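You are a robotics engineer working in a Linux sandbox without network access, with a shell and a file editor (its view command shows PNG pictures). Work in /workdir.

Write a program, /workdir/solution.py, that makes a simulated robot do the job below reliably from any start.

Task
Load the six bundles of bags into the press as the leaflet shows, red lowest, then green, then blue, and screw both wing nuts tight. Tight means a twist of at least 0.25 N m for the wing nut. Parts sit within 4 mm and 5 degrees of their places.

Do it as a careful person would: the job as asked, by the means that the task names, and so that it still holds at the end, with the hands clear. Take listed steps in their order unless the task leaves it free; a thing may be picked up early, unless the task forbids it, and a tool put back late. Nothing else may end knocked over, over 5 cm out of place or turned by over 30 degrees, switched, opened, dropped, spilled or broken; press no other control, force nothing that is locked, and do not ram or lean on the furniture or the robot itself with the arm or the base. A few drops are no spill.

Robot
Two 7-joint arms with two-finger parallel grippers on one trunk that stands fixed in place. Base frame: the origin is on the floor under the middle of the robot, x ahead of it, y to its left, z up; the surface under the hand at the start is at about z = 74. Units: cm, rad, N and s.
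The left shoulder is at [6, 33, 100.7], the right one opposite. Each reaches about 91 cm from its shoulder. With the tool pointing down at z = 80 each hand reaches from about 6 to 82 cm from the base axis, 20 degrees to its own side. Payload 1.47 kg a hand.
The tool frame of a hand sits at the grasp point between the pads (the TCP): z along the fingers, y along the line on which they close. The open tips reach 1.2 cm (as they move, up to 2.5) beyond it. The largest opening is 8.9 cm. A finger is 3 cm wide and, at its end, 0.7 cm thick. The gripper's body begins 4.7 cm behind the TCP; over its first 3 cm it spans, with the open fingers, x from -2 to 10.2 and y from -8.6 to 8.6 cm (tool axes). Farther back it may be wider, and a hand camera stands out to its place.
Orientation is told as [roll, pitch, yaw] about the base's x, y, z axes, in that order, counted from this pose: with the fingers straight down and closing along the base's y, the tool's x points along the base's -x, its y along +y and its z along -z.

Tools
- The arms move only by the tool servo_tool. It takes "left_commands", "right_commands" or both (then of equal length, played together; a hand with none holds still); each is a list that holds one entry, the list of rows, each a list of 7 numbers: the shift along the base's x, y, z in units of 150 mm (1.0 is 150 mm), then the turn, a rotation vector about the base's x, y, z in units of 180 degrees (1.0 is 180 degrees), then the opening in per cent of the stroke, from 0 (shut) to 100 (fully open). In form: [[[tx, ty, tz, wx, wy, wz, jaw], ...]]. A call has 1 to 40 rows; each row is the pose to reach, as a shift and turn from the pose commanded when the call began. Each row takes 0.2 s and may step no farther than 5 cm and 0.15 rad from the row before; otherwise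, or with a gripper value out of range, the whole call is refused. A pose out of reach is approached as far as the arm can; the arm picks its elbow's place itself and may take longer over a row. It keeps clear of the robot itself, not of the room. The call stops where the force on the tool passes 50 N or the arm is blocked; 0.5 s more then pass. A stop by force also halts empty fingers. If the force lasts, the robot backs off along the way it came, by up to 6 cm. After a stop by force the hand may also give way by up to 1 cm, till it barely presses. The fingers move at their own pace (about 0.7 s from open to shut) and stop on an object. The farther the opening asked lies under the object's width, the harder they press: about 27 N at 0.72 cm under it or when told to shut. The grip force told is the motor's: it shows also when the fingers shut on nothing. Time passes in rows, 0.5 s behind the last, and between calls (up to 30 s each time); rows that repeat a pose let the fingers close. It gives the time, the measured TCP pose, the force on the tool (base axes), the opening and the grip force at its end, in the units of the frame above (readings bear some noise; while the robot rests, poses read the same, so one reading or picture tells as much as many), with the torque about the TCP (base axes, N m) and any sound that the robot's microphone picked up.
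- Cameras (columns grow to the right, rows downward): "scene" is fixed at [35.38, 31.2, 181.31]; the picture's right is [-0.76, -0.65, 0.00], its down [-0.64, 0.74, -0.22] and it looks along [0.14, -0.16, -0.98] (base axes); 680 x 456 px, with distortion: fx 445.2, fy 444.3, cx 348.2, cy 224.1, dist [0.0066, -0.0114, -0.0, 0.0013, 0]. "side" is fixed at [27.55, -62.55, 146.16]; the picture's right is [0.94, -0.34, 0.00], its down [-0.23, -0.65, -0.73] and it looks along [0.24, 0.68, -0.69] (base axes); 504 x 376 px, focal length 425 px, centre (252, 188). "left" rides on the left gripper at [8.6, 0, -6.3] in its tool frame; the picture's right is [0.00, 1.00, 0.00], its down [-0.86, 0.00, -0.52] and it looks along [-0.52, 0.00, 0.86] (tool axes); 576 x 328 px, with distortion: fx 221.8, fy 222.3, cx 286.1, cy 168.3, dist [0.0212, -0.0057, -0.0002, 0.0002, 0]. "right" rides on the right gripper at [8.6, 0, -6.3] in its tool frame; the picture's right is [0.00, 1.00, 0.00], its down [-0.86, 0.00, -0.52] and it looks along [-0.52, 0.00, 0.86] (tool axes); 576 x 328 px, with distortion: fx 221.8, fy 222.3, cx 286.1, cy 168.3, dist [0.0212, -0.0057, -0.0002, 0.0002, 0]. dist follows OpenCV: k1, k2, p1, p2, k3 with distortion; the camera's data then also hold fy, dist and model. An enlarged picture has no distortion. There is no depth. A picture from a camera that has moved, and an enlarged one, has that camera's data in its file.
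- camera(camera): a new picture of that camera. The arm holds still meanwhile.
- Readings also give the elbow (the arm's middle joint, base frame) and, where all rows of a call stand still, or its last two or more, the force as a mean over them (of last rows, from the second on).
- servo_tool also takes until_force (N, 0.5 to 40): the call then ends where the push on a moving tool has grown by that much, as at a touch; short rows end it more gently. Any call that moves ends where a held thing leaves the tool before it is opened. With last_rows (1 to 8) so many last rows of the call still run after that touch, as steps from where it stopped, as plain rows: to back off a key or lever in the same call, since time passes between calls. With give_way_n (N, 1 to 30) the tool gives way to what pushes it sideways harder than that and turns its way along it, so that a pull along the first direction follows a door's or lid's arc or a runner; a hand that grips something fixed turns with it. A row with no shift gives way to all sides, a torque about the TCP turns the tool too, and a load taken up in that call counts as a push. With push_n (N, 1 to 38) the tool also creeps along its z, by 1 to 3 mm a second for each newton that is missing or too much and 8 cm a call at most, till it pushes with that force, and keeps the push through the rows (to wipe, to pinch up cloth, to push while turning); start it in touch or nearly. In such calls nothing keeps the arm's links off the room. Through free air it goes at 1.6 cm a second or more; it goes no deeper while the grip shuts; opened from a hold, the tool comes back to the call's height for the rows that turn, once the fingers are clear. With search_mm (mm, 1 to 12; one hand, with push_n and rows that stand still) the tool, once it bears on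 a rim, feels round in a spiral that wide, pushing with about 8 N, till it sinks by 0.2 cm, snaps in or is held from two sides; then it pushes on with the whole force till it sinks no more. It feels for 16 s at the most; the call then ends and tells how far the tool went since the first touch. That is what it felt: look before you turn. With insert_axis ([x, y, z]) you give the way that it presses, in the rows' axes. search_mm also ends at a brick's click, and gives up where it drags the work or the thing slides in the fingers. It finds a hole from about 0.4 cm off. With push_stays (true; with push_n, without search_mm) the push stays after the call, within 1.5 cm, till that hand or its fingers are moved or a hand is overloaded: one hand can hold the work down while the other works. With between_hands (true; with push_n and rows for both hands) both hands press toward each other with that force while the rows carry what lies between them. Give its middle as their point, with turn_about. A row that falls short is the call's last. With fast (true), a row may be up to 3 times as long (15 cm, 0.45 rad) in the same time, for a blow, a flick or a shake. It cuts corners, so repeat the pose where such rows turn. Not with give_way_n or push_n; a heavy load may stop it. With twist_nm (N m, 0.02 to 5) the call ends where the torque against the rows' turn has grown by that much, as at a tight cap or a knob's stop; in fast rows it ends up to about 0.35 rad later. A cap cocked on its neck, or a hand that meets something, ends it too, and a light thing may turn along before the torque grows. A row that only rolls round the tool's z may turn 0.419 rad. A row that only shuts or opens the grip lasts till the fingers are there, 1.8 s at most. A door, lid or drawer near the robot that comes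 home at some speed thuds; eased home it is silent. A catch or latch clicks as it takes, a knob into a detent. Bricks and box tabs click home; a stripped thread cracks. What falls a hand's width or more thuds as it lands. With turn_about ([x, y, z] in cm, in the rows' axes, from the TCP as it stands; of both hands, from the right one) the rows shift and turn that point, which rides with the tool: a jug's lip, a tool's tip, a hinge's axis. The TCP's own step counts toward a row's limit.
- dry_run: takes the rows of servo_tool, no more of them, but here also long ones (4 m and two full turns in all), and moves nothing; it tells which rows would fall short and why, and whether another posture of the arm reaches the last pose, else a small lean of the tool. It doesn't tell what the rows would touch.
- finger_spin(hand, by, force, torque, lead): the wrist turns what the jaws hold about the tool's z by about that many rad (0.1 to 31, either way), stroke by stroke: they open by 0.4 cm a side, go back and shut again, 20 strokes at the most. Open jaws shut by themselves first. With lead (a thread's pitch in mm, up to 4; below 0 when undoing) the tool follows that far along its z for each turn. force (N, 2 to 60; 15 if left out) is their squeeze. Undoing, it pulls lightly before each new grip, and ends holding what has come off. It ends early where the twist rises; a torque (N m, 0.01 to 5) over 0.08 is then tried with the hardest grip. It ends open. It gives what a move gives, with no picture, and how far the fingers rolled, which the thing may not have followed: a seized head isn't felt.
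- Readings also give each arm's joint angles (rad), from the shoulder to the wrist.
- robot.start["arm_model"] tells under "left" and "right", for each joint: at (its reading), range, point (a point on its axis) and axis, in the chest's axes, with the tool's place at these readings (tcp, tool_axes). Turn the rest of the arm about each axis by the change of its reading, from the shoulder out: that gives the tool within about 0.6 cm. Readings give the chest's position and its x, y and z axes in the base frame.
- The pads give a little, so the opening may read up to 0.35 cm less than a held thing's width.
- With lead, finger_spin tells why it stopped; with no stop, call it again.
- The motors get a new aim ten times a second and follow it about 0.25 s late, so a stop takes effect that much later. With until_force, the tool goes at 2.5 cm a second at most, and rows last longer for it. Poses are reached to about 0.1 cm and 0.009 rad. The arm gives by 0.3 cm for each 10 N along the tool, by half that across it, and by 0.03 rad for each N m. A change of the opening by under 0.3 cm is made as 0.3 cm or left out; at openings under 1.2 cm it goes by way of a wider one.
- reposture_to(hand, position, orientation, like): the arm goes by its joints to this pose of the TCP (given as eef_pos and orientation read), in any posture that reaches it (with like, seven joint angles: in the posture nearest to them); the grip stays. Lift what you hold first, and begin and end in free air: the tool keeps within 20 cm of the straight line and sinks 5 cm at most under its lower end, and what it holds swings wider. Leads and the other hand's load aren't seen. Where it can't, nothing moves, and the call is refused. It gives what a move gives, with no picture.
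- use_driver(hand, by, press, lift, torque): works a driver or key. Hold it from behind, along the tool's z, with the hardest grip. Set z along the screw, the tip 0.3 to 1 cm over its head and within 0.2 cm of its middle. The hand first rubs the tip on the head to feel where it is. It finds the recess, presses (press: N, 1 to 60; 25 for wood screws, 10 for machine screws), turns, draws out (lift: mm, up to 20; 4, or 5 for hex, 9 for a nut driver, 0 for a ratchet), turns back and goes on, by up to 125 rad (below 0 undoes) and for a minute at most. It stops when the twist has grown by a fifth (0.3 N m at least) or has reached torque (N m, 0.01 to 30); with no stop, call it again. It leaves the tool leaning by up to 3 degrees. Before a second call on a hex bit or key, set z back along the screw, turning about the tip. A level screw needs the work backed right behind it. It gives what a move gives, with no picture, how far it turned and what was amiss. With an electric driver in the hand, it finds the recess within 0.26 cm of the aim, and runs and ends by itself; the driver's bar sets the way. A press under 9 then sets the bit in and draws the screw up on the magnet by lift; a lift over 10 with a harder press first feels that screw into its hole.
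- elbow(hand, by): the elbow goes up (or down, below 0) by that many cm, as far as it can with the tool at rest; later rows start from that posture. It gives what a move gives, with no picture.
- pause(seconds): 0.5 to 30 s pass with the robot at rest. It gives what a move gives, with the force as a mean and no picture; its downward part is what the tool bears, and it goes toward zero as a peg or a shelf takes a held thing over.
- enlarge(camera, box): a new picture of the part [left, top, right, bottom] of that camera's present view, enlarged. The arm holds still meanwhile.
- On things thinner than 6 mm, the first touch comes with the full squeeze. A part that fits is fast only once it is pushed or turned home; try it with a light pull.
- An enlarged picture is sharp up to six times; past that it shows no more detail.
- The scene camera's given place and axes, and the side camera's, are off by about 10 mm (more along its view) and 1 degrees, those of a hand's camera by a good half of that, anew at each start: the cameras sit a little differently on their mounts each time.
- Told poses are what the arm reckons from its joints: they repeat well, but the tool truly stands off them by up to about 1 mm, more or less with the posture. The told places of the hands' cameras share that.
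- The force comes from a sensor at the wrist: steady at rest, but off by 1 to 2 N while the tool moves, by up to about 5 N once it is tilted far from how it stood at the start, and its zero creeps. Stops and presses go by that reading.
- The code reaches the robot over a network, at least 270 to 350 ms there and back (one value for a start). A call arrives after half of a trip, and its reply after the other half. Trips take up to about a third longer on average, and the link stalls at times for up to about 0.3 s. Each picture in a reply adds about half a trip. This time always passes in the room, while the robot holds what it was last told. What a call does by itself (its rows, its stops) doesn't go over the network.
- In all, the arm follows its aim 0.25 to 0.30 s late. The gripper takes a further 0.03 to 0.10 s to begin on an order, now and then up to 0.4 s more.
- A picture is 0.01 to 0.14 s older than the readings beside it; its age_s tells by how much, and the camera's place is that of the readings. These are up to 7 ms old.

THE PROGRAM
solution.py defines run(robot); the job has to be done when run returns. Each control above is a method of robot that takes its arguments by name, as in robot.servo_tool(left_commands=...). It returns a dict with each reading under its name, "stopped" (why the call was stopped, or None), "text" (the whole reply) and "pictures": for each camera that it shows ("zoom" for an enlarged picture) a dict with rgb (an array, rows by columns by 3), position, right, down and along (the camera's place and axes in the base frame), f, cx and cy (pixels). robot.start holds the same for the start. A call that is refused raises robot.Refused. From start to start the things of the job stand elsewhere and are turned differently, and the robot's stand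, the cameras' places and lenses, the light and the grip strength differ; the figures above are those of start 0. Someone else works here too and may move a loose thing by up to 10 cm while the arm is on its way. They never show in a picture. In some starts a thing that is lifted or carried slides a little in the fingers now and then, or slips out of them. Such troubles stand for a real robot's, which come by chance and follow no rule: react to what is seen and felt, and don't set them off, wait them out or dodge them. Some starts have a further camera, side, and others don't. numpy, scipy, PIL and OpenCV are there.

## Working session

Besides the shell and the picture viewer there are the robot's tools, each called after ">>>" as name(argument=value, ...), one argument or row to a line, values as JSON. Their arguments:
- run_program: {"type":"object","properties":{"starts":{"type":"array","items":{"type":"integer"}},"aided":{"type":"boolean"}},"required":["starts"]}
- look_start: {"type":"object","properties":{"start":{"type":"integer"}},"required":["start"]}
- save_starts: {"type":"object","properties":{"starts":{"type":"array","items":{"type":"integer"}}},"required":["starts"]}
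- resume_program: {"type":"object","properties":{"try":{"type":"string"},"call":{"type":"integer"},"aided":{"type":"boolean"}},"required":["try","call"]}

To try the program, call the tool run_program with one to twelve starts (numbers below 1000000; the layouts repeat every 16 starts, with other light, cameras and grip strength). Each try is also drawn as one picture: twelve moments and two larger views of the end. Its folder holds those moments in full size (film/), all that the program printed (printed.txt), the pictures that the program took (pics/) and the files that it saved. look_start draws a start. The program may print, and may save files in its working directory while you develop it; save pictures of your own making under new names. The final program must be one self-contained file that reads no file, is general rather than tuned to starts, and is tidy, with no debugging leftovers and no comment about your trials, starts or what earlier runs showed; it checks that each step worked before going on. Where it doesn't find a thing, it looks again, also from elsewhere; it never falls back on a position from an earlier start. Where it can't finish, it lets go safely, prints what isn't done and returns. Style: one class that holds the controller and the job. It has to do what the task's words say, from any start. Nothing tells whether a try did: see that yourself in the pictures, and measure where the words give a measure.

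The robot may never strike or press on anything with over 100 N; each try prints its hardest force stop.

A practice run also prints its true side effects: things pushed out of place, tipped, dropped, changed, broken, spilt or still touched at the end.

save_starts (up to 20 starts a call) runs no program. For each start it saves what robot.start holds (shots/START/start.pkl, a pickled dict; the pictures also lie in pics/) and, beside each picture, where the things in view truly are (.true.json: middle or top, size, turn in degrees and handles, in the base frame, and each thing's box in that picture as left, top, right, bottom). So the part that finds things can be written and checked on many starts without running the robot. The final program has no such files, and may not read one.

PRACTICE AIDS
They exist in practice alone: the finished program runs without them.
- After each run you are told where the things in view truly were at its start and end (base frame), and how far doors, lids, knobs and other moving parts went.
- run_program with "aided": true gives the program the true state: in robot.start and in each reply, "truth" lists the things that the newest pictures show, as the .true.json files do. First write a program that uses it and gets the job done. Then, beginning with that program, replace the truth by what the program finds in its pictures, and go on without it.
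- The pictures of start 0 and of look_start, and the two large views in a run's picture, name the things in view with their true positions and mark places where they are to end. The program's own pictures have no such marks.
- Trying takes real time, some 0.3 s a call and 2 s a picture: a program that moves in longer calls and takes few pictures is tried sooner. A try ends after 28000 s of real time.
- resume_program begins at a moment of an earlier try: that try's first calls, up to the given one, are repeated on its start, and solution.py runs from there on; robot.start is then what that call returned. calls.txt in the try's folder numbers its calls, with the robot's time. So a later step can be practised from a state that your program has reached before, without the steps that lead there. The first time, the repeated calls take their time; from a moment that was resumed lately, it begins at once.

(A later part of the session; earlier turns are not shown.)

```bash
cd /workdir; cat src/e_base.py
```

```text
# ---------------------------------------------------------------- the controller and the job

HIGH = 104.0            # the hands travel no lower than this
EASY = 5.0              # a way that costs less is neither cramped nor strained
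TIGHT = 0.36            # the twist to which the wing nuts are screwed
OVER_NUT = tip(1.9) + 0.35      # from a nut's foot up to the hand that turns it
AROUND_WINGS = 5.8      # the opening that passes a nut's wings
PATIENCE = 6000.0       # seconds
SIDES = ("left", "right")
SWINGS = {"left": (0, -0.5, -1, 0.5, 1), "right": (0, -0.6, 0.6)}       # rolls of the upper arm to choose from


class Mishap(Exception):
    """A step did not go as it should have."""


class PressLoader:
    def __init__(self, robot):
        self.robot, self.state = robot, robot.start
        self.arms = [Record(side=side, chain=joint_chain(robot.start, side), opening=OPEN, load=None, hold=None,
                            grip=None, bias=None, way=None, bed=None,
                            mount=inverse(reading(robot.start, side)) @ camera_pose(robot.start["pictures"][side]),
                            gain=colour_gain(robot.start["pictures"][side]["rgb"])) for side in SIDES]
        self.parts, self.stack, self.bed, self.mirages = [], [], None, []
        self.edges, self.clutter = None, None
        self.random, self.mishaps = np.random.default_rng(0), 0
        self.visits = 0

    # ------------------------------------------------------------ readings and plain moves

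    def pose(self, arm):
        return reading(self.state, arm.side)

    def angles(self, arm):
        return np.array(self.state[f"{arm.side}_joint angles"])

    def other(self, arm):
        return self.arms[arm is self.arms[0]]

    def gap(self, arm):
        return self.state[f"{arm.side}_finger_gap"]

    def call(self, control, **arguments):
        try:
            self.state = control(**arguments)
        except self.robot.Refused as refusal:
            raise Mishap(str(refusal)) from refusal

    def play(self, arm, steps, **options):
        """Run rows of (shift, turn, opening). Tells whether a guard among the options ended them."""
        rows = [[*(np.asarray(shift) / 15), *(np.asarray(twist) / np.pi), np.clip(100 * opening / OPEN, 0, 100)]
                for shift, twist, opening in steps]
        self.call(self.robot.servo_tool, **{f"{arm.side}_commands": [np.array(rows).tolist()]}, **options)
        arm.opening = steps[-1][2]
        if self.state["stopped"] and not options:
            raise Mishap(self.state["stopped"])
        return bool(self.state["stopped"])

    def move(self, arm, goal, pace=3.5, **options):
        start = self.pose(arm)
        shift, twist = (goal - start)[:3, 3], turn_of(goal[:3, :3] @ start[:3, :3].T)
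        count = min(38, int(max(np.linalg.norm(shift) / pace, np.linalg.norm(twist) / 0.12)) + 1)
        shares = np.r_[np.arange(1, count + 1) / count, [] if options else [1, 1]]
        return self.play(arm, [(shift * share, twist * share, arm.opening) for share in shares], **options)

    def lift(self, arm, height, **options):
        return self.move(arm, shifted(self.pose(arm), UP * height), **options)

    def set_opening(self, arm, opening):
        if abs(opening - arm.opening) > 0.01:
            self.play(arm, [(np.zeros(3), np.zeros(3), opening)] * 2)

    def look(self, arm, at=None, zoom=1.0):
        """A view from the arm's camera, enlarged around a point if one is given."""
        hand = self.pose(arm)
        blockers = [(gripper(round(self.gap(arm), 1)).in_view, hand)]
        if at is None:
            return make_view(self.robot.camera(camera=arm.side)["pictures"][arm.side], hand @ arm.mount, arm.gain, blockers)
        whole = self.robot.start["pictures"][arm.side]
        size = np.array(whole["rgb"].shape[1::-1])
        middle = project(Record(pose=hand @ arm.mount, focal=whole["f"], centre=size / 2), at)
        corner = np.clip(middle - size / zoom / 2, 0, size - size / zoom)
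        box = np.r_[corner, corner + size / zoom].astype(int).tolist()
        return make_view(self.robot.enlarge(camera=arm.side, box=box)["pictures"]["zoom"], hand @ arm.mount, arm.gain, blockers)

    # ------------------------------------------------------------ keeping clear

    def things(self, *but):
        """The shapes and poses of the parts whose places are known, except those in a hand or named."""
        but = [*but, *(arm.load for arm in self.arms)]
        return [(KINDS[part.name].shape, part.pose) for part in self.parts if part not in but]

    def room_around(self, points):
        """How far the points are from the walls and from the clutter."""
        room = (self.edges[:3, 3] - points @ self.edges[:3, :3].T).min(-1)
        if self.clutter is None:
            return room
        cubes = np.moveaxis(points - (*ROOM_LOW, TABLE), -1, 0)
        return np.minimum(room, ndimage.map_coordinates(self.clutter, cubes, order=1, mode="nearest"))

    def clearances(self, shape, pose, things):
        """How far a shape stays from the table, from the room, and from each of the things that are near."""
        points, middle = apply(pose, shape.points), apply(pose, shape.middle)
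        found = [points[:, 2].min() - TABLE, self.room_around(points).min()]
        for other, place in things:
            back = inverse(place)
            if distances(other, apply(back, middle[None]))[0] < shape.radius + 2:
                ours, theirs = apply(back, points), apply(inverse(pose) @ place, other.points)
                found.append(min(distances(other, ours[near_box(other, ours, 2.5)]).min(initial=9),
                                 distances(shape, theirs[near_box(shape, theirs, 2.5)]).min(initial=9)))
        return np.array(found)

    def arm_clearance(self, arm, path, things):
        """How far the arm's links stay from the room and the things, at each posture of a path."""
        balls = arm_balls(arm.chain, path)
        room = np.minimum(self.room_around(balls), balls[..., 2] - TABLE)
        for shape, pose in things:
            local = apply(inverse(pose), balls)
            near = near_box(shape, local, 12)
            room[near] = np.minimum(room[near], distances(shape, local[near]))
        return (room - BALLS[:, 4]).min(1)

    def hand_risk(self, hand, opening, things):
        """A cost for how near the hand comes to anything at this pose; infinite if too near. The tips may brush the table."""
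        shapes = gripper(round(opening, 1))
        body = self.clearances(shapes.body, hand, things)
        if body.min() < 0.45:
            return np.inf
        fingers = self.clearances(shapes.fingers, hand, things)
        if fingers[0] < -0.1 or fingers[1:].min() < 0.04:
            return np.inf
        return 2 * np.maximum(0, 0.7 - fingers[1:]).sum() + np.maximum(0, 2 - body).sum()

    # ------------------------------------------------------------ planning ways

    def cheapest(self, options):
        """Of (least cost, function that works out a plan), the plan that is about the cheapest; None if none is good.

        After mishaps the choice is loosened, so that the same one isn't met again and again.
        """
        best, least = None, np.inf
        extras = self.random.random(len(options)) * min(4, max(0, self.mishaps - 1))
        for number in np.argsort(extras + [bound for bound, _ in options]):
            bound, work_out = options[number]
            if not bound + extras[number] + 0.5 < least:
                break
            plan = work_out()
            if plan.cost + extras[number] < least:
                best, least = plan, plan.cost + extras[number]
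        return best

    def follow(self, arm, angles, waypoints, counts):
        """The postures that the servo will pass on its way through the poses, for many ways at once."""
        path, arrived = [angles], np.ones(len(angles), bool)
        for start, end, count in zip(waypoints, waypoints[1:], counts):
            twist = turn_of(end[:, :3, :3] @ start[:, :3, :3].transpose(0, 2, 1))
            for share in np.arange(1, count + 1) / count:
                goals = start + share * (end - start)
                goals[:, :3, :3] = Rotation.from_rotvec(share * twist).as_matrix() @ start[:, :3, :3]
                angles, there = pursue(arm.chain, angles, goals, 3)
                path.append(angles)
                arrived &= there
        path = np.stack(path, 1)
        jerk = np.abs(np.diff(path, axis=1)).max((1, 2))
        cost = strain(arm.chain, path).max(1) + 5 * np.maximum(0, jerk - 0.2)
        return path, np.where(arrived, cost, np.inf)

    def descents(self, arm, goals, rise, asides):
        """For each goal, ways down to it from travelling height: the postures along them and their costs."""
        inward = (arm.chain.points[0] - goals[:, :3, 3]) * (1, 1, 0)
        inward /= np.linalg.norm(inward, axis=1)[:, None]
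        hovers = goals.copy()
        hovers[:, 2, 3] += rise
        lookouts = hovers.copy()
        lookouts[:, :3, 3] += asides
        variants = list(product(SWINGS[arm.side], (0, 4, 9, 14)))
        paths, costs = np.zeros((len(goals), len(variants), 13, 7)), np.full((len(goals), len(variants)), np.inf)
        which, variant = np.nonzero(postures(arm.chain, goals)[1][:, None] & np.ones(len(variants), bool))
        if len(which):
            swings, pulls = np.array(variants)[variant].T
            highs = lookouts[which]
            highs[:, :3, 3] += pulls[:, None] * inward[which]
            highs[:, 2, 3] = np.maximum(highs[:, 2, 3], HIGH)
            angles, reached = postures(arm.chain, highs, swings)
            path, cost = self.follow(arm, angles, [highs, lookouts[which], hovers[which], goals[which]], (5, 2, 5))
            paths[which, variant], costs[which, variant] = path, np.where(reached, cost + 0.04 * pulls, np.inf)
        return paths, costs

    def way_finder(self, arm, goals, rise, opening, things, load=None, asides=0):
        """The least costs that the goals may have, and a function that gives a goal's true cost and clear way."""
        _, first, index = np.unique(goals.reshape(-1, 16).round(2) + 0.0, axis=0, return_index=True, return_inverse=True)
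        goals, asides, index = goals[first], (np.zeros((len(goals), 3)) + asides)[first], index.ravel()
        paths, costs = self.descents(arm, goals, rise, asides)
        berth = self.berth(self.other(arm))

        def risk_along(hands):
            worst = 0
            for hand in hands:
                worst = max(worst, self.hand_risk(hand, opening, things)) if worst < np.inf else worst
            return worst

        @lru_cache(None)
        def clear_way(number, grip):
            best, goal = Record(cost=np.inf), goals[number]
            risk = self.hand_risk(goal, opening, things) if np.linalg.norm((goal[:3, 3] - berth)[:2]) > 25 else np.inf
            if risk < np.inf:
                risk += risk_along(shifted(goal, UP * height) for height in np.linspace(0, rise, int(rise / 2) + 1)[1:])
            for variant in np.argsort(costs[number]):
                cost, path = costs[number, variant] + risk, paths[number, variant]
                if not cost < best.cost:
                    break
                room = self.arm_clearance(arm, path, things).min()
                cost += 0.5 * max(0, 4 - room)
                if room > 1.2 and cost < best.cost:
                    hands = forward(arm.chain, path[:6])[0]
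                    cost += risk_along(hands[::-1])
                    if cost < best.cost and (load is None or all(
                            self.clearances(load, hand @ np.reshape(grip, (4, 4)), things).min() > 0.8 for hand in hands)):
                        best = Record(cost=cost, path=path, high=hands[0], goal=goal, rise=rise, aside=asides[number])
            return best

        def way(number, grip=UPRIGHT):
            return clear_way(index[number], tuple(grip.ravel().round(2)))

        return costs.min(1)[index], way

    def hand_room(self, arm, path):
        """How far the hand and its load stay from everything, the other hand too, at each posture of a path."""
        things, shapes, room = self.things(), gripper(round(self.gap(arm), 1)), []
        other = self.pose(self.other(arm))[:3, 3]
        for hand in forward(arm.chain, path)[0]:
            carried = [(KINDS[arm.load.name].shape, hand @ arm.grip)] if arm.load else []
            room.append(min(np.linalg.norm(hand[:3, 3] - other) - 20, *(self.clearances(shape, pose, things).min()
                            for shape, pose in [(shapes.fingers, hand), (shapes.body, hand), *carried])))
        return np.array(room)

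    def travel(self, arm, end):
        """Go by the joints to a posture at travelling height, by way of another if the direct way isn't clear."""
        start, things = self.angles(arm), self.things()
        middle, random = (start + end) / 2, self.random
        vias = start + random.uniform(0, 1, (400, 1)) * (end - start) + random.normal(0, 0.25, (400, 7)) * (1, 1, 1, 1, 0, 1, 0)
        vias = np.r_[[middle], vias[np.isfinite(strain(arm.chain, vias))]]
        paths = np.concatenate([np.linspace(start, vias, 12, axis=1), np.linspace(vias, end, 12, axis=1)[:, 1:]], 1)
        room = self.arm_clearance(arm, paths.reshape(-1, 7), things).reshape(paths.shape[:2])
        lack = np.maximum(0, np.minimum(2.5, np.linspace(room[0, 0], room[0, -1], 23)) - room)
        sunk = room.min(1) < min(1.2, room[0, 0] - 0.1, room[0, -1] - 0.1)
        costs = np.linalg.norm(np.diff(paths, axis=1)[..., :6], axis=2).sum(1) + lack.max(1) + 10 * sunk
        costs[0] -= 0.7
        needed = min(2, self.hand_room(arm, np.array([start, end])).min() - 0.3)
        for number in np.argsort(costs)[:40]:
            if room[number].min() > min(1.2, room[0, 0] - 0.5) and self.hand_room(arm, paths[number]).min() > needed:
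                for station in [vias[number], end] if number else [end]:
                    self.swing_to(arm, station)
                return
        raise Mishap("there is no clear way")

    def swing_to(self, arm, end):
        """Move the joints evenly, in pieces that are short enough for the hand's way to be nearly straight."""
        path = np.linspace(self.angles(arm), end, 9)
        hands = forward(arm.chain, path)[0]
        points = hands[:, :3, 3]
        if (np.linalg.norm(points - np.linspace(points[0], points[-1], 9), axis=1).max() > 14
                or points[:, 2].min() < points[[0, -1], 2].min() - 3):
            self.swing_to(arm, path[4])
        try:
            self.call(self.robot.reposture_to, hand=arm.side, position=points[-1].tolist(),
                      orientation=roll_pitch_yaw(hands[-1]).tolist(), like=end.tolist())
        except Mishap:
            if not arm.load:
                raise
            any(self.move(arm, hand, until_force=8) for hand in forward(arm.chain, np.linspace(self.angles(arm), end, 7)[1:])[0])
        if self.state["stopped"]:
< truncated lines 275-277 >
...vel_to_any(self, arm, goals, costs):
        """Go to the cheapest of these poses that the arm can take up in the clear. Tells whether there was one."""
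        ways, things = [], self.things()
        for swing in SWINGS[arm.side]:
            angles, reached = postures(arm.chain, np.array(goals), swing)
            room = self.arm_clearance(arm, angles, things)
            cost = costs + strain(arm.chain, angles) + 0.5 * np.maximum(0, 4 - room)
            ways += [(cost[n], angles[n], goals[n]) for n in np.flatnonzero(reached & (room > 1.5) & np.isfinite(cost))]
        clear = (angles for _, angles, goal in sorted(ways, key=lambda way: way[0])
                 if self.clearances(gripper(OPEN).body, goal, things).min() > 2.5)
        for angles in islice(clear, 3):
            with suppress(Mishap):
                self.travel(arm, angles)
                return True
        return False

    def berth(self, arm, share=1.0):
        return np.array([30, arm.chain.points[0, 1] * share, 110])

    def park(self, arm):
        if np.linalg.norm((self.pose(arm)[:3, 3] - self.berth(arm))[:2]) > 12:
            shares = np.array([1.15, 1, 0.85, 0.7])
            self.travel_to_any(arm, [frame(self.berth(arm, share), tool_axes(0)) for share in shares], -3 * shares)

    # ------------------------------------------------------------ getting to know the cell

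    def face(self, arm, point, distance, variety=0.0):
        """Have the camera look from travelling height, as straight down on the point as it can. Tells whether it does."""
        out = bearing(point - arm.chain.points[0])
        goals, costs = [], []
        for side, lean in product(np.arange(-3, 4) * 30 * DEG, np.array([15, 31, 45, 58]) * DEG):
            axes = tool_axes(out + side, lean)
            sight = axes @ arm.mount[:3, 2]
            goal = frame(point + sight * distance / sight[2] - axes @ arm.mount[:3, 3], axes)
            goals.append(shifted(goal, UP * max(0, HIGH + 1 - goal[2, 3])))
            costs.append(3 * np.arccos(-sight[2]) + 0.3 * abs(side) + variety * self.random.random())
        self.park(self.other(arm))
        self.set_opening(arm, OPEN)
        return self.travel_to_any(arm, goals, np.array(costs))

    def views_of(self, arm, point, distance, variety=0.0):
        return [self.look(arm)] if self.face(arm, point, distance, variety) else []

    def calibrate(self, arm, views):
        """Find how the camera sits on the hand from views of the bed, and put the views right."""
        shape = KINDS["bed"].shape
        marks = np.array([(x, y, 2) for x in (-10, 10) for y in (-5, 5)] + [(x, 0, ROD_TOP) for x in (-ROD, ROD)])
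        hands = [view.pose @ inverse(arm.mount) for view in views]
        for doubt in (1.0, 0.4):
            seen, near = [], self.bed.pose[:3, 3]
            for view, hand in zip(views, hands):
                for _, guess in spot([view], "bed", TABLE, near - 4, near + 4)[:1]:
                    found = fit([view], shape, guess, doubt * np.array([0.5, 0.5, 1, DEG, DEG, 2.5 * DEG]), searches=(1, 0.5, 0.2))
                    if found.support > 0.7 and found.points > 600:
                        local = inverse(view.pose) @ found.pose
                        seen.append((hand @ arm.mount, local, (25 / np.linalg.norm(local[:3, 3])) ** 2))
            if len(seen) < 3:
                raise Mishap("the bed can't be measured")

            def changed(x):
                return frame(x[:3], turn(x[3:6])), self.bed.pose @ flat(x[6], x[7], 0, x[8])

            def misses(x):
                change, bed = changed(x)
                pairs = [(camera @ change @ local, weight) for camera, local, weight in seen]
                return np.r_[np.concatenate([weight * (apply(pose, marks * np.sign(pose[:3, 0] @ bed[:3, 0]) ** np.array([1, 1, 0]))
                                                       - apply(bed, marks)).ravel() for pose, weight in pairs]), 0.03 * x[:3], 2 * x[3:6]]

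            change, self.bed.pose = changed(least_squares(misses, np.zeros(9), loss="soft_l1", f_scale=0.1).x)
            arm.mount, arm.bed = arm.mount @ change, self.bed.pose
            for view, hand in zip(views, hands):
                view.pose = hand @ arm.mount

    def first_look(self, arm):
        """Find the bed and calibrate the arm's camera on it."""
        shoulder, views = arm.chain.points[0], []
        for x, share in ((50, 0.55), (68, 0.1), (68, 0.8)):
            views += self.views_of(arm, np.array([x, shoulder[1] * share, TABLE]), 47)
            beds = spot(views, "bed", TABLE, (25, -70), (100, 70))
            if self.bed is None and beds and beds[0][0] > 0.55:
                self.bed = Record(name="bed", pose=beds[0][1], seat=UPRIGHT)
                self.parts, self.stack = [self.bed], [self.bed]
            if self.bed:
                break
        else:
            raise Mishap("the press bed is nowhere to be seen")
        out = self.bed.pose[:3, 3] - shoulder
        place = shoulder + heading(bearing(out)) * min(np.hypot(*out[:2]), 61)
        for side in np.array([-140, -50, 50, 140]) * DEG:
            if self.travel_to_any(arm, [frame((*place[:2], HIGH), tool_axes(bearing(out) + side))], np.zeros(1)):
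                views.append(self.look(arm))
        self.calibrate(arm, views)
        return views

    def survey(self):
        """Calibrate both cameras, and learn where the walls, the parts and all other things are."""
        pictures = self.robot.start["pictures"].values()
        self.edges = table_edges([make_view(each, camera_pose(each), colour_gain(each["rgb"])) for each in pictures], TABLE)
        self.edges[:, 3] -= 4
        views = []
        for arm, inner in zip(self.arms, (1, 2)):
            views += self.first_look(arm)
            self.edges[inner] = table_edges(views, TABLE)[inner]
            outer = np.sign(arm.chain.points[0, 1]) * min(self.edges[inner, 3] - 11, 42)
            for x, y in ((74, 0.3 * outer), (79, outer)):
                views += self.views_of(arm, np.array([x, y, TABLE]), 40)
        self.edges = table_edges(views, TABLE)
        for name in KINDS:
            self.take_stock(name, views)
        views += self.search(self.bed.pose[:3, 3])
        self.clutter = clutter_field(views, self.things(), self.edges, TABLE)
        return True

    def resting(self, name, pose, views, things):
        """Fit a part that rests near this pose to the better of the two nearest views; None if none shows the place.

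        A nut's roll hardly shows from above, so one that was seen before gets the benefit of the doubt.
        A part that fits badly and touches something may be propped up on it.
        """
        shape = KINDS[name].shape
        points = apply(pose, shape.points[::5])
        views = [view for view in views if in_sight(view, points, [*view.blockers, *things]).mean() > 0.3]
        views.sort(key=lambda view: np.linalg.norm(view.pose[:3, 3] - points.mean(0)))
        yaw = (0.01 if is_round(name, lies(pose)) else 3 if shape.radius > 4 else 10) * DEG
        fits = [(fit([view], shape, guess, [0.35, 0.35, 0.05, 0.2 * DEG, 0.2 * DEG, yaw], blockers=things), view)
                for view, guess in product(views[:2], likely_rests(name, pose))]
        best, view = max(fits, default=(None, None), key=lambda each: each[0].support * each[0].points ** 0.3
                         * (1 + 0.12 * (roll_of(each[0].pose) * roll_of(pose) > 0.04)))
        if best and 0.2 < best.support < 0.8 and self.clearances(shape, best.pose, things)[1:].min() < 0.5:
            tilt = min(12 * DEG, 0.7 / shape.radius)
            for guess in [each for each, where in fits if where is view and each.support > 0.75 * best.support] + [None]:
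                propped = fit([view], shape, (guess or best).pose, [0.5, 0.5, 0.5, tilt, tilt, yaw], blockers=things, searches=(1, 0.5, 0.2))
                if propped.support > best.support + 0.07 and abs(self.clearances(shape, propped.pose, things).min()) < 0.6:
                    best = propped
        return best

    def missing(self, name):
        return KINDS[name].count - sum(part.name == name for part in self.parts)

    def perches(self):
        """The tops of the known parts: their heights, each with two corners of its area."""
        corners = [apply(pose, hull) for shape, pose in self.things() for hull in shape.hulls]
        return {(round(each[:, 2].max(), 1), tuple(each.min(0).round() - 1), tuple(each.max(0).round() + 1))
                for each in corners if np.ptp(each, axis=0)[:2].max() > 8 and np.ptp(each, axis=0)[2] > 0.38}

    def borne(self, name, pose):
        """Whether a part at this pose would have a known part under its middle, and be sunk into none."""
        shape = KINDS[name].shape
        points = np.r_[apply(pose, shape.points), [(*apply(pose, shape.middle)[:2], underside(name, pose))]]
        gaps = np.min([distances(other, apply(inverse(place), points)) for other, place in self.things()], 0)
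        return np.mean(gaps < -0.3) < 0.1 and gaps[-1] < 0.1 + 0.15 * shape.radius

    def note(self, name, pose):
        self.parts.append(Record(name=name, pose=pose, seat=None, moves=0, misses=0, tight=False))

    def doubt(self, part):
        """Forget where a part is. It is taken to be there again only once it has been sought elsewhere."""
        self.parts.remove(part)
        self.mirages.append(part)

    def take_stock(self, name, views):
        """Add the missing parts of this kind that the views show: on the table or, once the work has begun, on other parts."""
        shape, things, found = KINDS[name].shape, self.things(), []
        floors = [(TABLE + z, (18, -75), (100, 70), False) for z in (0, PEG)[:1 + (name == "washer")]]
        floors += [(*perch, True) for perch in self.perches() if self.clutter is not None]
        strips = [part.pose for part in self.parts if part.name == "strip" and name == "washer"]
        for (floor, low, high, on_top), lying in product(floors, {False, name in ON_ITS_SIDE}) if self.missing(name) else ():
            for score, guess in spot(views, name, floor, low, high, lying, things, on_top):
                pegged = [beside(KINDS["strip"].shape, strip, guess[:3, 3], 0) for strip in strips]
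                if score > 0.4 and (self.borne(name, guess) if on_top else (floor <= TABLE) not in pegged):
                    seen = self.resting(name, guess, views, things)
                    if seen and score * seen.support ** 2 > 0.4:
                        found.append((score * seen.support ** 2 - 0.1 * on_top, seen.pose))
        for _, pose in sorted(found, key=lambda each: -each[0]):
            if self.missing(name) and all(np.linalg.norm(apply(pose, shape.middle) - apply(part.pose, shape.middle)) > 2.5
                                          for part in self.parts + self.mirages if part.name == name):
                self.note(name, pose)

    def silhouette(self, name, view):
        """Each pixel's vote for or against a missing part of this kind. What is known to be there has no vote."""
        own = view.masks[KINDS[name].colour] | (view.masks["white"] & ("bundle" in name))
        known = covered(view, self.things(), 0.15) | ~view.masks["open"] | (ray_points(view, TABLE) @ self.edges[3, :3] > self.edges[3, 3])
        for z in TABLE + np.arange(0, 20, 4):
            known |= self.room_around(ray_points(view, z)) < 1.5
        votes = np.where(known, 0, np.where(ndimage.binary_closing(own, np.ones((3, 3))), 1, -1.5))
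        return view, cv2.GaussianBlur(votes.astype(np.float32), (0, 0), 0.8)

    def hunt(self, name, views):
        """Add a missing part that rests askew, found by its silhouettes in several views."""
        shape, things = KINDS[name].shape, self.things()
        silhouettes = [self.silhouette(name, view) for view in views]
        cubes = np.array([level_grid((20, -70), (100, 70), TABLE + z, 0.8) for z in np.arange(0.4, 12, 0.8)])
        scores = np.array([np.maximum(0, agreement(silhouettes, grid)) for grid in cubes])
        scores = ndimage.gaussian_filter(scores, 0.7 + 0.15 * shape.radius, mode="constant")
        for _ in range(4):
            near = cubes.reshape(-1, 3)[scores.argmax()]
            scores[np.linalg.norm(cubes - near, axis=-1) < shape.radius + 2] = 0
            nearest = sorted((each for each in silhouettes if in_sight(each[0], near[None], [*each[0].blockers, *things])[0]),
                             key=lambda each: np.linalg.norm(each[0].pose[:3, 3] - near))[:6]
            if len(nearest) > 2 and self.missing(name):
                views, spread = [view for view, _ in nearest], [0.2, 0.2, 0.1] + [3 * DEG] * 3
                best = max((fit(views, shape, fill_silhouettes(nearest, shape, near, self.random), spread, blockers=things)
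                            for _ in range(4)), key=lambda each: each.support)
                inside, outside = (agreement(nearest, apply(best.pose, shape.middle + swollen(shape, by))[None]).mean() for by in (-0.25, 0.8))
                seen = self.resting(name, shifted(best.pose, UP * (TABLE - underside(name, best.pose))), views, things)
                say("hunt", name, near, np.array([best.support, seen.support if seen else 0, inside, outside]), apply(best.pose, shape.middle), best.pose[2, :3])
                if inside > 0.3 and outside < 0 and seen and seen.support > 0.8:
                    self.note(name, seen.pose)

    def gone(self, part, view):
        """Whether the view shows bare table where the part was."""
        shape = KINDS[part.name].shape
        points = apply(part.pose, shape.middle + 0.7 * (shape.points - shape.middle))
        return sampled(view.masks["bare"], project(view, points)[None]).mean() > (0.75 if part.name == "nut" else 0.4)

    def search(self, near):
        """Look for the missing parts, first around a point and then from ever farther places. Gives the views."""
        near, views = np.r_[near[:2], TABLE], []
        places = level_grid((38, -48), (80, 45), TABLE, 20).reshape(-1, 3)
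        places = places[np.argsort(np.linalg.norm(places - near, axis=1))]
        for number, point in enumerate([near, near, *places]):
            if not any(self.missing(layer.name) for layer in LAYERS):
                break
            arms = sorted(self.arms, key=lambda arm: np.linalg.norm(arm.chain.points[0] - point))
            for view in self.views_of(arms[number == 1], point, 38, variety=min(number, 2)):
                views.append(view)
                self.parts = [part for part in self.parts if part not in self.loose() or not self.gone(part, view)]
                for name in KINDS:
                    self.take_stock(name, [view])
            for name in KINDS if number % 4 == 0 and len(views) > 3 and self.clutter is not None else ():
                if self.missing(name):
                    self.hunt(name, views)
        self.mirages = [part for part in self.mirages if not self.missing(part.name)]
        return views
```

```bash
cd /workdir; cat src/b_parts.py src/h_nuts.py
```

```text
# ---------------------------------------------------------------- the parts and the gripper

TABLE = 74.0
ROD = 8.8               # from the middle of the bed to each rod
ROD_TOP = 18.2
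SHOULDER = 13.27        # where a rod's thread ends and its shank begins
NOSE = 0.21             # length of a rod's thin end
POCKET = 3.65           # from the middle of a tray to the middle of each bundle
PEG = 1.8               # how high the pegs on the strip hold the washers
WING = [(0.8, 0.25), (1.58, 0.42), (2.46, 1.42), (2.37, 2.14), (2.14, 2.42), (1.43, 2.33), (0.8, 1.2)]
WING_DOWN = 16.5 * DEG  # how far a nut on its side can roll
NOSE_DOWN = 32 * DEG    # and how far it can nod onto both wing tips
ALONG_Y = frame(axes=turn([np.pi / 2, 0, 0]))                   # outlines in x and z
ALONG_X = frame(axes=[[0, 0, 1], [1, 0, 0], [0, 1, 0]])         # outlines in y and z
OPEN = 8.88
HOVER = 8.0             # from this far above its place a hand looks and then feels its way down
UPRIGHT = np.eye(4)
ON_ITS_SIDE = {"nut": frame((0, 1.2, 0.95)) @ ALONG_Y, "buffer": frame((0, 0.9, 1.3)) @ ALONG_Y}
NUT_RESTS = [*(ON_ITS_SIDE["nut"] @ flat(0, 0, 0, roll) for roll in (0, -WING_DOWN, WING_DOWN)),
             frame(UP * 0.95 * np.cos(NOSE_DOWN), turn([NOSE_DOWN, 0, 0])) @ frame((0, 1.2, 0)) @ ALONG_Y]


def tray(floor):
    """The rib and the fences that hold two bundles."""
    pieces = [block(0, 0, 0.975, 5.18, floor, floor + 0.87)]
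    for sign in (-1, 1):
        pieces += [block(sign * 6.43, 0, 0.14, 5.19, floor, floor + 0.35),
                   block(0, sign * 5.05, 6.29, 0.14, floor, floor + 0.35)]
    return pieces


def plate(half_width, height):
    return [block(0, 0, 10.5, half_width, 0, height)] + [cylinder(x, 0, 0.6, 0, height, False) for x in (-ROD, ROD)]


def ring(radius, bore, height):
    return [cylinder(0, 0, radius, 0, height, sides=48), cylinder(0, 0, bore, 0, height, False)]


def rods(*spans):
    return [cylinder(x, 0, radius, low, high, sides=16) for x in (-ROD, ROD) for radius, low, high in spans]


def kind(pieces, spacing, colour, count, level):
    """`level` is the height of the face that bears the next part."""
    return Record(shape=model(pieces, spacing), colour=colour, count=count, level=level)


THREADS = rods((0.5, SHOULDER, ROD_TOP - NOSE), (0.405, ROD_TOP - NOSE, ROD_TOP))
ROD_ENDS = model(THREADS, 0.1)
BUNDLE = [block(0, 0, 2.48, 4.75, 0, 2.2), block(0, 0, 1.25, 4.755, 0, 2.205)]
KINDS = {
    "bed": kind([block(0, 0, 10.68, 5.71, 0.1, 2)] + tray(2) + rods((0.5, 2, SHOULDER)) + THREADS, 0.3, "slate", 1, 2.0),
    "board": kind(plate(5.3, 0.8) + tray(0.8), 0.3, "wood", 2, 0.8),
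    "top board": kind(plate(5.3, 1.4) + [block(0, 0, 1.18, 4.48, 1.4, 2.29)], 0.3, "teal", 1, 2.3),
    "beam": kind(plate(1.5, 1.6), 0.25, "yellow", 1, 1.6),
    "red bundle": kind(BUNDLE, 0.2, "red", 2, 2.2),
    "green bundle": kind(BUNDLE, 0.2, "green", 2, 2.2),
    "blue bundle": kind(BUNDLE, 0.2, "blue", 2, 2.2),
    "strip": kind([block(0, 0, 12.5, 1.95, 0, 0.4)] + [cylinder(x, 0, 0.4, 0.4, 2.6, sides=6) for x in (-10, -4, 4, 10)],
                  0.3, "wood", 1, 0.4),
    "buffer": kind(ring(1.3, 0.56, 1.8), 0.15, "black", 2, 1.8),
    "washer": kind(ring(1.5, 0.55, 0.3), 0.15, "white", 2, 0.3),
    "nut": kind(ring(0.95, 0.535, 1.2) + [prism(WING, -0.19, 0.19, flat(0, 0, 0, yaw) @ ALONG_Y) for yaw in (0, np.pi)],
                0.12, "brass", 2, 1.2),
}


def layers():
    """The press from the bed up: each layer's kind of part and its seats in the bed's frame."""
    level, found = KINDS["bed"].level, []
    for name, spacing in (("red bundle", POCKET), ("board", 0), ("green bundle", POCKET), ("board", 0), ("blue bundle", POCKET),
                          ("top board", 0), ("beam", 0), ("buffer", ROD), ("washer", ROD), ("nut", ROD)):
        found.append(Record(name=name, seats=[flat(x, 0, level) for x in sorted({-spacing, spacing})]))
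        level += KINDS[name].level
    return found


LAYERS = layers()
LET_GO = {"buffer": ROD_TOP - 1.5, "washer": ROD_TOP - 1.5, "nut": ROD_TOP - 0.95}      # heights on the rod


def hold(height, width, depth, sides, offsets=(0,), leans=(-37, -20, 0, 20, 31, 40, 47, 53), squeeze=1.0, below=0.0):
    """How a part is held: the pads meet it `below` this height on its axis, reach `depth` lower and close in by `squeeze`.

    The camera may stand at any of the `sides` (degrees from the part's x), the hold be offset that way.
    """
    return Record(point=UP * height, width=width, depth=depth, sides=np.array(sides) * DEG, offsets=offsets,
                  leans=np.array(leans) * DEG, squeeze=squeeze, below=below)


HOLDS = {               # by colour, and by how the part rests
    **{(colour, "upright"): hold(1.75, 4.96, 0.7, (90, 270), (-3, -1.5, 0, 1.5, 3)) for colour in ("red", "green", "blue")},
    ("wood", "upright"): hold(1.3, 1.95, 0.42, (90, 270), (-1.5, 0, 1.5)),
    ("teal", "upright"): hold(1.9, 2.36, 0.42, (90, 270), (-1.5, 0, 1.5)),
    ("yellow", "upright"): hold(0.95, 3.0, 0.7, (0, 180), (-3, -1.5, 0, 1.5, 3)),
    ("black", "upright"): hold(1.1, 2.6, 0.75, range(0, 360, 20), squeeze=0.4),
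    ("black", "lying"): hold(1.0, 2.6, 0.9, (90, 270), (-0.5, 0, 0.5), squeeze=0.42),
    ("white", "upright"): hold(0.15, 3.0, 0.55, range(0, 360, 20)),
    ("brass", "upright"): hold(0.7, 1.9, 0.6, (-12, 0, 12, 168, 180, 192)),
    ("brass", "lying"): hold(1.42, 4.92, 0.7, (90, 270), (-0.5, 0, 0.5)),
    ("brass", "rolled"): hold(1.55, 4.85, 0.5, (90, 270), (-0.5, 0, 0.5), leans=(0,), below=0.52),
}


def lies(pose):
    return pose[2, 2] < 0.5


def askew(name, pose):
    """Whether a part stands on its edge or leans so steeply that it has to be pushed over."""
    return pose[2, 2] < 0.87 and not (name in ON_ITS_SIDE and lies(pose))


def roll_of(pose):
    """How far a part on its side has rolled about its axis."""
    return np.arctan2(pose[2, 0], pose[2, 1]) if lies(pose) else 0.0


def underside(name, pose):
    return apply(pose, KINDS[name].shape.points)[:, 2].min()


def floor_under(name, pose):
    """The height of what a part rests on. Under a washer on its peg there is room."""
    lowest = underside(name, pose)
    return TABLE if name == "washer" and abs(lowest - TABLE - PEG) < 0.2 else max(TABLE, lowest)


def likely_rests(name, pose):
    """The poses that a part may have at this place."""
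    if name != "nut" or not lies(pose):
        return [pose]
    place = flat(*apply(pose, UP * 1.2)[:2], floor_under(name, pose), bearing(pose[:3, 0]))
    return [place @ rest for rest in NUT_RESTS]


def wing_down(name, pose):
    return name == "nut" and abs(roll_of(pose)) > WING_DOWN / 2


def hold_for(name, pose):
    return HOLDS[KINDS[name].colour, "rolled" if wing_down(name, pose) else "lying" if lies(pose) else "upright"]


def is_round(name, lying=False):
    return name in ("buffer", "washer") and not lying


def tip(gap):
    """How far the fingertips reach beyond the tool's origin at this opening."""
    return np.sqrt(5.47 ** 2 - ((gap - 1.7) / 2) ** 2) - 2.93


@lru_cache
def gripper(gap):
    """The fingers and the body of a gripper at this opening, in the tool's frame."""
    end, inner = tip(gap), gap / 2
    knuckle = np.interp(gap, (0, 2, 5.5, OPEN), (5.1, 6.05, 7.35, 8.55))
    height = np.interp(gap, (0, 2, 5.5, OPEN), (-3.9, -4.1, -5.15, -6.75))
    links = [(1, -8), (4.5, -9), (knuckle, height - 1.2), (knuckle, height), (inner + 1.4, end - 3.8), (inner, end - 4.2)]
    fingers, linkage = [], []
    for side in (np.eye(4), flat(0, 0, 0, np.pi)):
        fingers += [block(0, inner + 0.35, 1.5, 0.35, end - 4.2, end, side),
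                    block(0, inner + 1.05, 0.8, 0.35, end - 4.2, end - 0.8, side)]
        linkage.append(prism(links, -1.4, 1.4, side @ ALONG_X))
    body = [prism([(-3.7, -15), (3.7, -15), (2.2, -4.7), (-2.2, -4.7)], -5, 5, ALONG_Y),
            prism([(3.6, -13.2), (10.9, -8.8), (9.5, -6.4), (7.3, -7.8), (3.6, -11.8)], -1.3, 1.3, ALONG_Y),
            block(-4.4, 0, 1.2, 1.6, -12.1, -8.1)]
    return Record(fingers=model(fingers, 0.4), body=model(body + linkage, 0.8), in_view=model(fingers + linkage, 5))


def fingertips_on(point, axes, opening):
    """The hand pose at which the lowest part of the fingertips is at this point."""
    return frame(point - axes @ (-1.5 * np.sign(axes[2, 0].round(1)), 0, tip(opening)), axes)


def grasps(name, pose):
    """The hand poses that hold a part at this pose, and their costs. A leaning hand holds with the pads' corners."""
    how, hands, costs = hold_for(name, pose), [], []
    point, tilt = apply(pose, how.point) - UP * how.below, np.cross(UP, pose[:3, 2]) * (not lies(pose))
    depth = min(how.depth, point[2] - floor_under(name, pose) + 0.07)
    for side, lean, offset in product(how.sides + bearing(pose[:3, 0]), how.leans, how.offsets):
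        slope, axes = abs(np.sin(lean)), tool_axes(side, lean)
        from_edge = min(1.5, 0.45 * depth / max(slope, 1e-6))
        contact = (np.sign(lean) * (from_edge - 1.5), 0, tip(how.width) - (depth - from_edge * slope) / np.cos(lean))
        hands.append(turned(frame(point + offset * heading(side) - axes @ contact, axes), tilt, point))
        costs.append(1.5 * lean ** 2 + 0.15 * abs(offset))
    return np.array(hands), np.array(costs)

    # ------------------------------------------------------------ turning the wing nuts

    def way_to_nut(self, nut):
        """The arm that can best turn a nut on its rod, with its way down to it."""
        place, things, options = (self.bed.pose @ nut.seat)[:3, 3] + UP * OVER_NUT, self.things(nut), []

        def work_out(arm, side):
            hands = [frame(place, tool_axes(side - roll))[None] for roll in (0, -2.2, 0, 1.7)]
            way = self.way_finder(arm, hands[0], 5.5, AROUND_WINGS, things)[1](0)
            if way.cost == np.inf:
                return way
            (path,), (cost,) = self.follow(arm, way.path[-1:], hands, (8, 8, 6))
            room = self.arm_clearance(arm, path, things).min()
            cost += max(self.hand_risk(hand, AROUND_WINGS, things) for hand in forward(arm.chain, path[8::2])[0])
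            return Record(arm=arm, way=way, cost=way.cost + cost + 0.5 * max(0, 4 - room) if room > 1.2 else np.inf)

        for arm, aside in product(self.arms, (0, 0.4, -0.4)):
            options.append((abs(aside), partial(work_out, arm, bearing(place - arm.chain.points[0]) + aside)))
        plan = self.cheapest(options)
        if not plan:
            raise Mishap("there is no way to reach a wing nut")
        return plan.arm, plan.way

    def measure_nut(self, arm, nut):
        """See how high a nut is on its rod and which way its wings point."""
        view, best = self.look_at(arm, nut), Record(support=0.0)
        for yaw in np.array([0, 30, -30, 60, -60, 90]) * DEG:
            seen = fit([view], KINDS["nut"].shape, nut.pose @ flat(0, 0, 0, yaw), [0.15, 0.15, 0.2, DEG, DEG, 12 * DEG],
                       blockers=self.things(nut))
            best = max(best, seen, key=lambda each: each.support)
            if best.support > 0.8:
                break
        if best.support < 0.6:
            raise Mishap("a wing nut can't be made out on its rod")
        nut.pose = flat(*best.pose[:3, 3], bearing(best.pose[:3, 0]))

    def rolled(self, arm):
        """How far the hand has rolled clockwise from the middle of its range."""
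        return wrap(bearing(arm.way.goal[:3, 0]) - bearing(self.pose(arm)[:3, 0]))

    def roll_to(self, arm, roll, pace, **options):
        angle = roll - self.rolled(arm)
        count = min(38, int(abs(angle) / pace) + 1)
        shares = np.r_[np.arange(1, count + 1) / count, 1]
        return self.play(arm, [(np.zeros(3), -UP * angle * share, arm.opening) for share in shares], **options)

    def straddle(self, arm, nut):
        """Bring the open fingers to either side of the nut's hub, rolled back for a stroke."""
        wings = wrap(bearing(arm.way.goal[:3, 0]) - bearing(nut.pose[:3, 0]) + 0.6, np.pi) - 0.6
        self.roll_to(arm, wings, 0.35)
        self.measure_nut(arm, nut)
        side = bearing(self.pose(arm)[:3, 0])
        side += wrap(bearing(nut.pose[:3, 0]) - side, np.pi)
        if self.feel(arm, frame(nut.pose[:3, 3] + UP * OVER_NUT, tool_axes(side))) > 0.3:
            raise Mishap("the fingers don't fit around a wing nut")

    def stroke(self, arm, nut):
        """Turn the nut as far as the wrist goes, or till it is tight. Gives the angle, and whether it is tight."""
        grip, begin, unloaded, tight = inverse(self.pose(arm)) @ nut.pose, self.rolled(arm), self.twist(arm), False
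        try:
            self.set_opening(arm, 0.9)
            if not 1.5 < self.gap(arm) < 2.3:
                raise Mishap("the fingers don't hold a wing nut by its hub")
            for _ in range(4):
                if tight or self.rolled(arm) > np.pi / 2 - 0.1 or not self.roll_to(arm, np.pi / 2, 0.1, push_n=2.5, twist_nm=0.2):
                    break
                tight = any(self.nudge(arm) - unloaded > TIGHT for _ in range(10))
            return self.rolled(arm) - begin, tight
        finally:
            nut.pose = self.pose(arm) @ grip
            self.set_opening(arm, AROUND_WINGS)

    def nudge(self, arm):
        """Roll on by a hair. Gives the twist that the hand then bears at rest."""
        self.play(arm, [(np.zeros(3), -UP * 0.013, arm.opening)] * 3)
        say("twist", round(self.twist(arm), 3), "at", round(self.rolled(arm), 3))
        return self.twist(arm)

    def twist(self, arm):
        return self.state[f"{arm.side}_ft_torque"][2]

    def screw(self, nut):
        """Run a nut down to its seat, or a turn farther if it is there. Gives the angle, and whether it is tight."""
        arm, way = self.way_to_nut(nut)
        self.descend(arm, way, AROUND_WINGS)
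        self.measure_nut(arm, nut)
        total, tight, top = 0.0, False, nut.pose[2, 3]
        for _ in range(18):
            self.straddle(arm, nut)
            height = nut.pose[2, 3] - TABLE - nut.seat[2, 3]
            say("nut height", round(height, 2), "turned", round(total, 2))
            if total > 5 and height < 0.03:
                break
            angle, tight = self.stroke(arm, nut)
            total += angle
            if tight:
                break
        self.withdraw(arm)
        if total > 25 and top - nut.pose[2, 3] < 0.2:
            raise Mishap("a wing nut does not run down its rod")
        return total, tight
```

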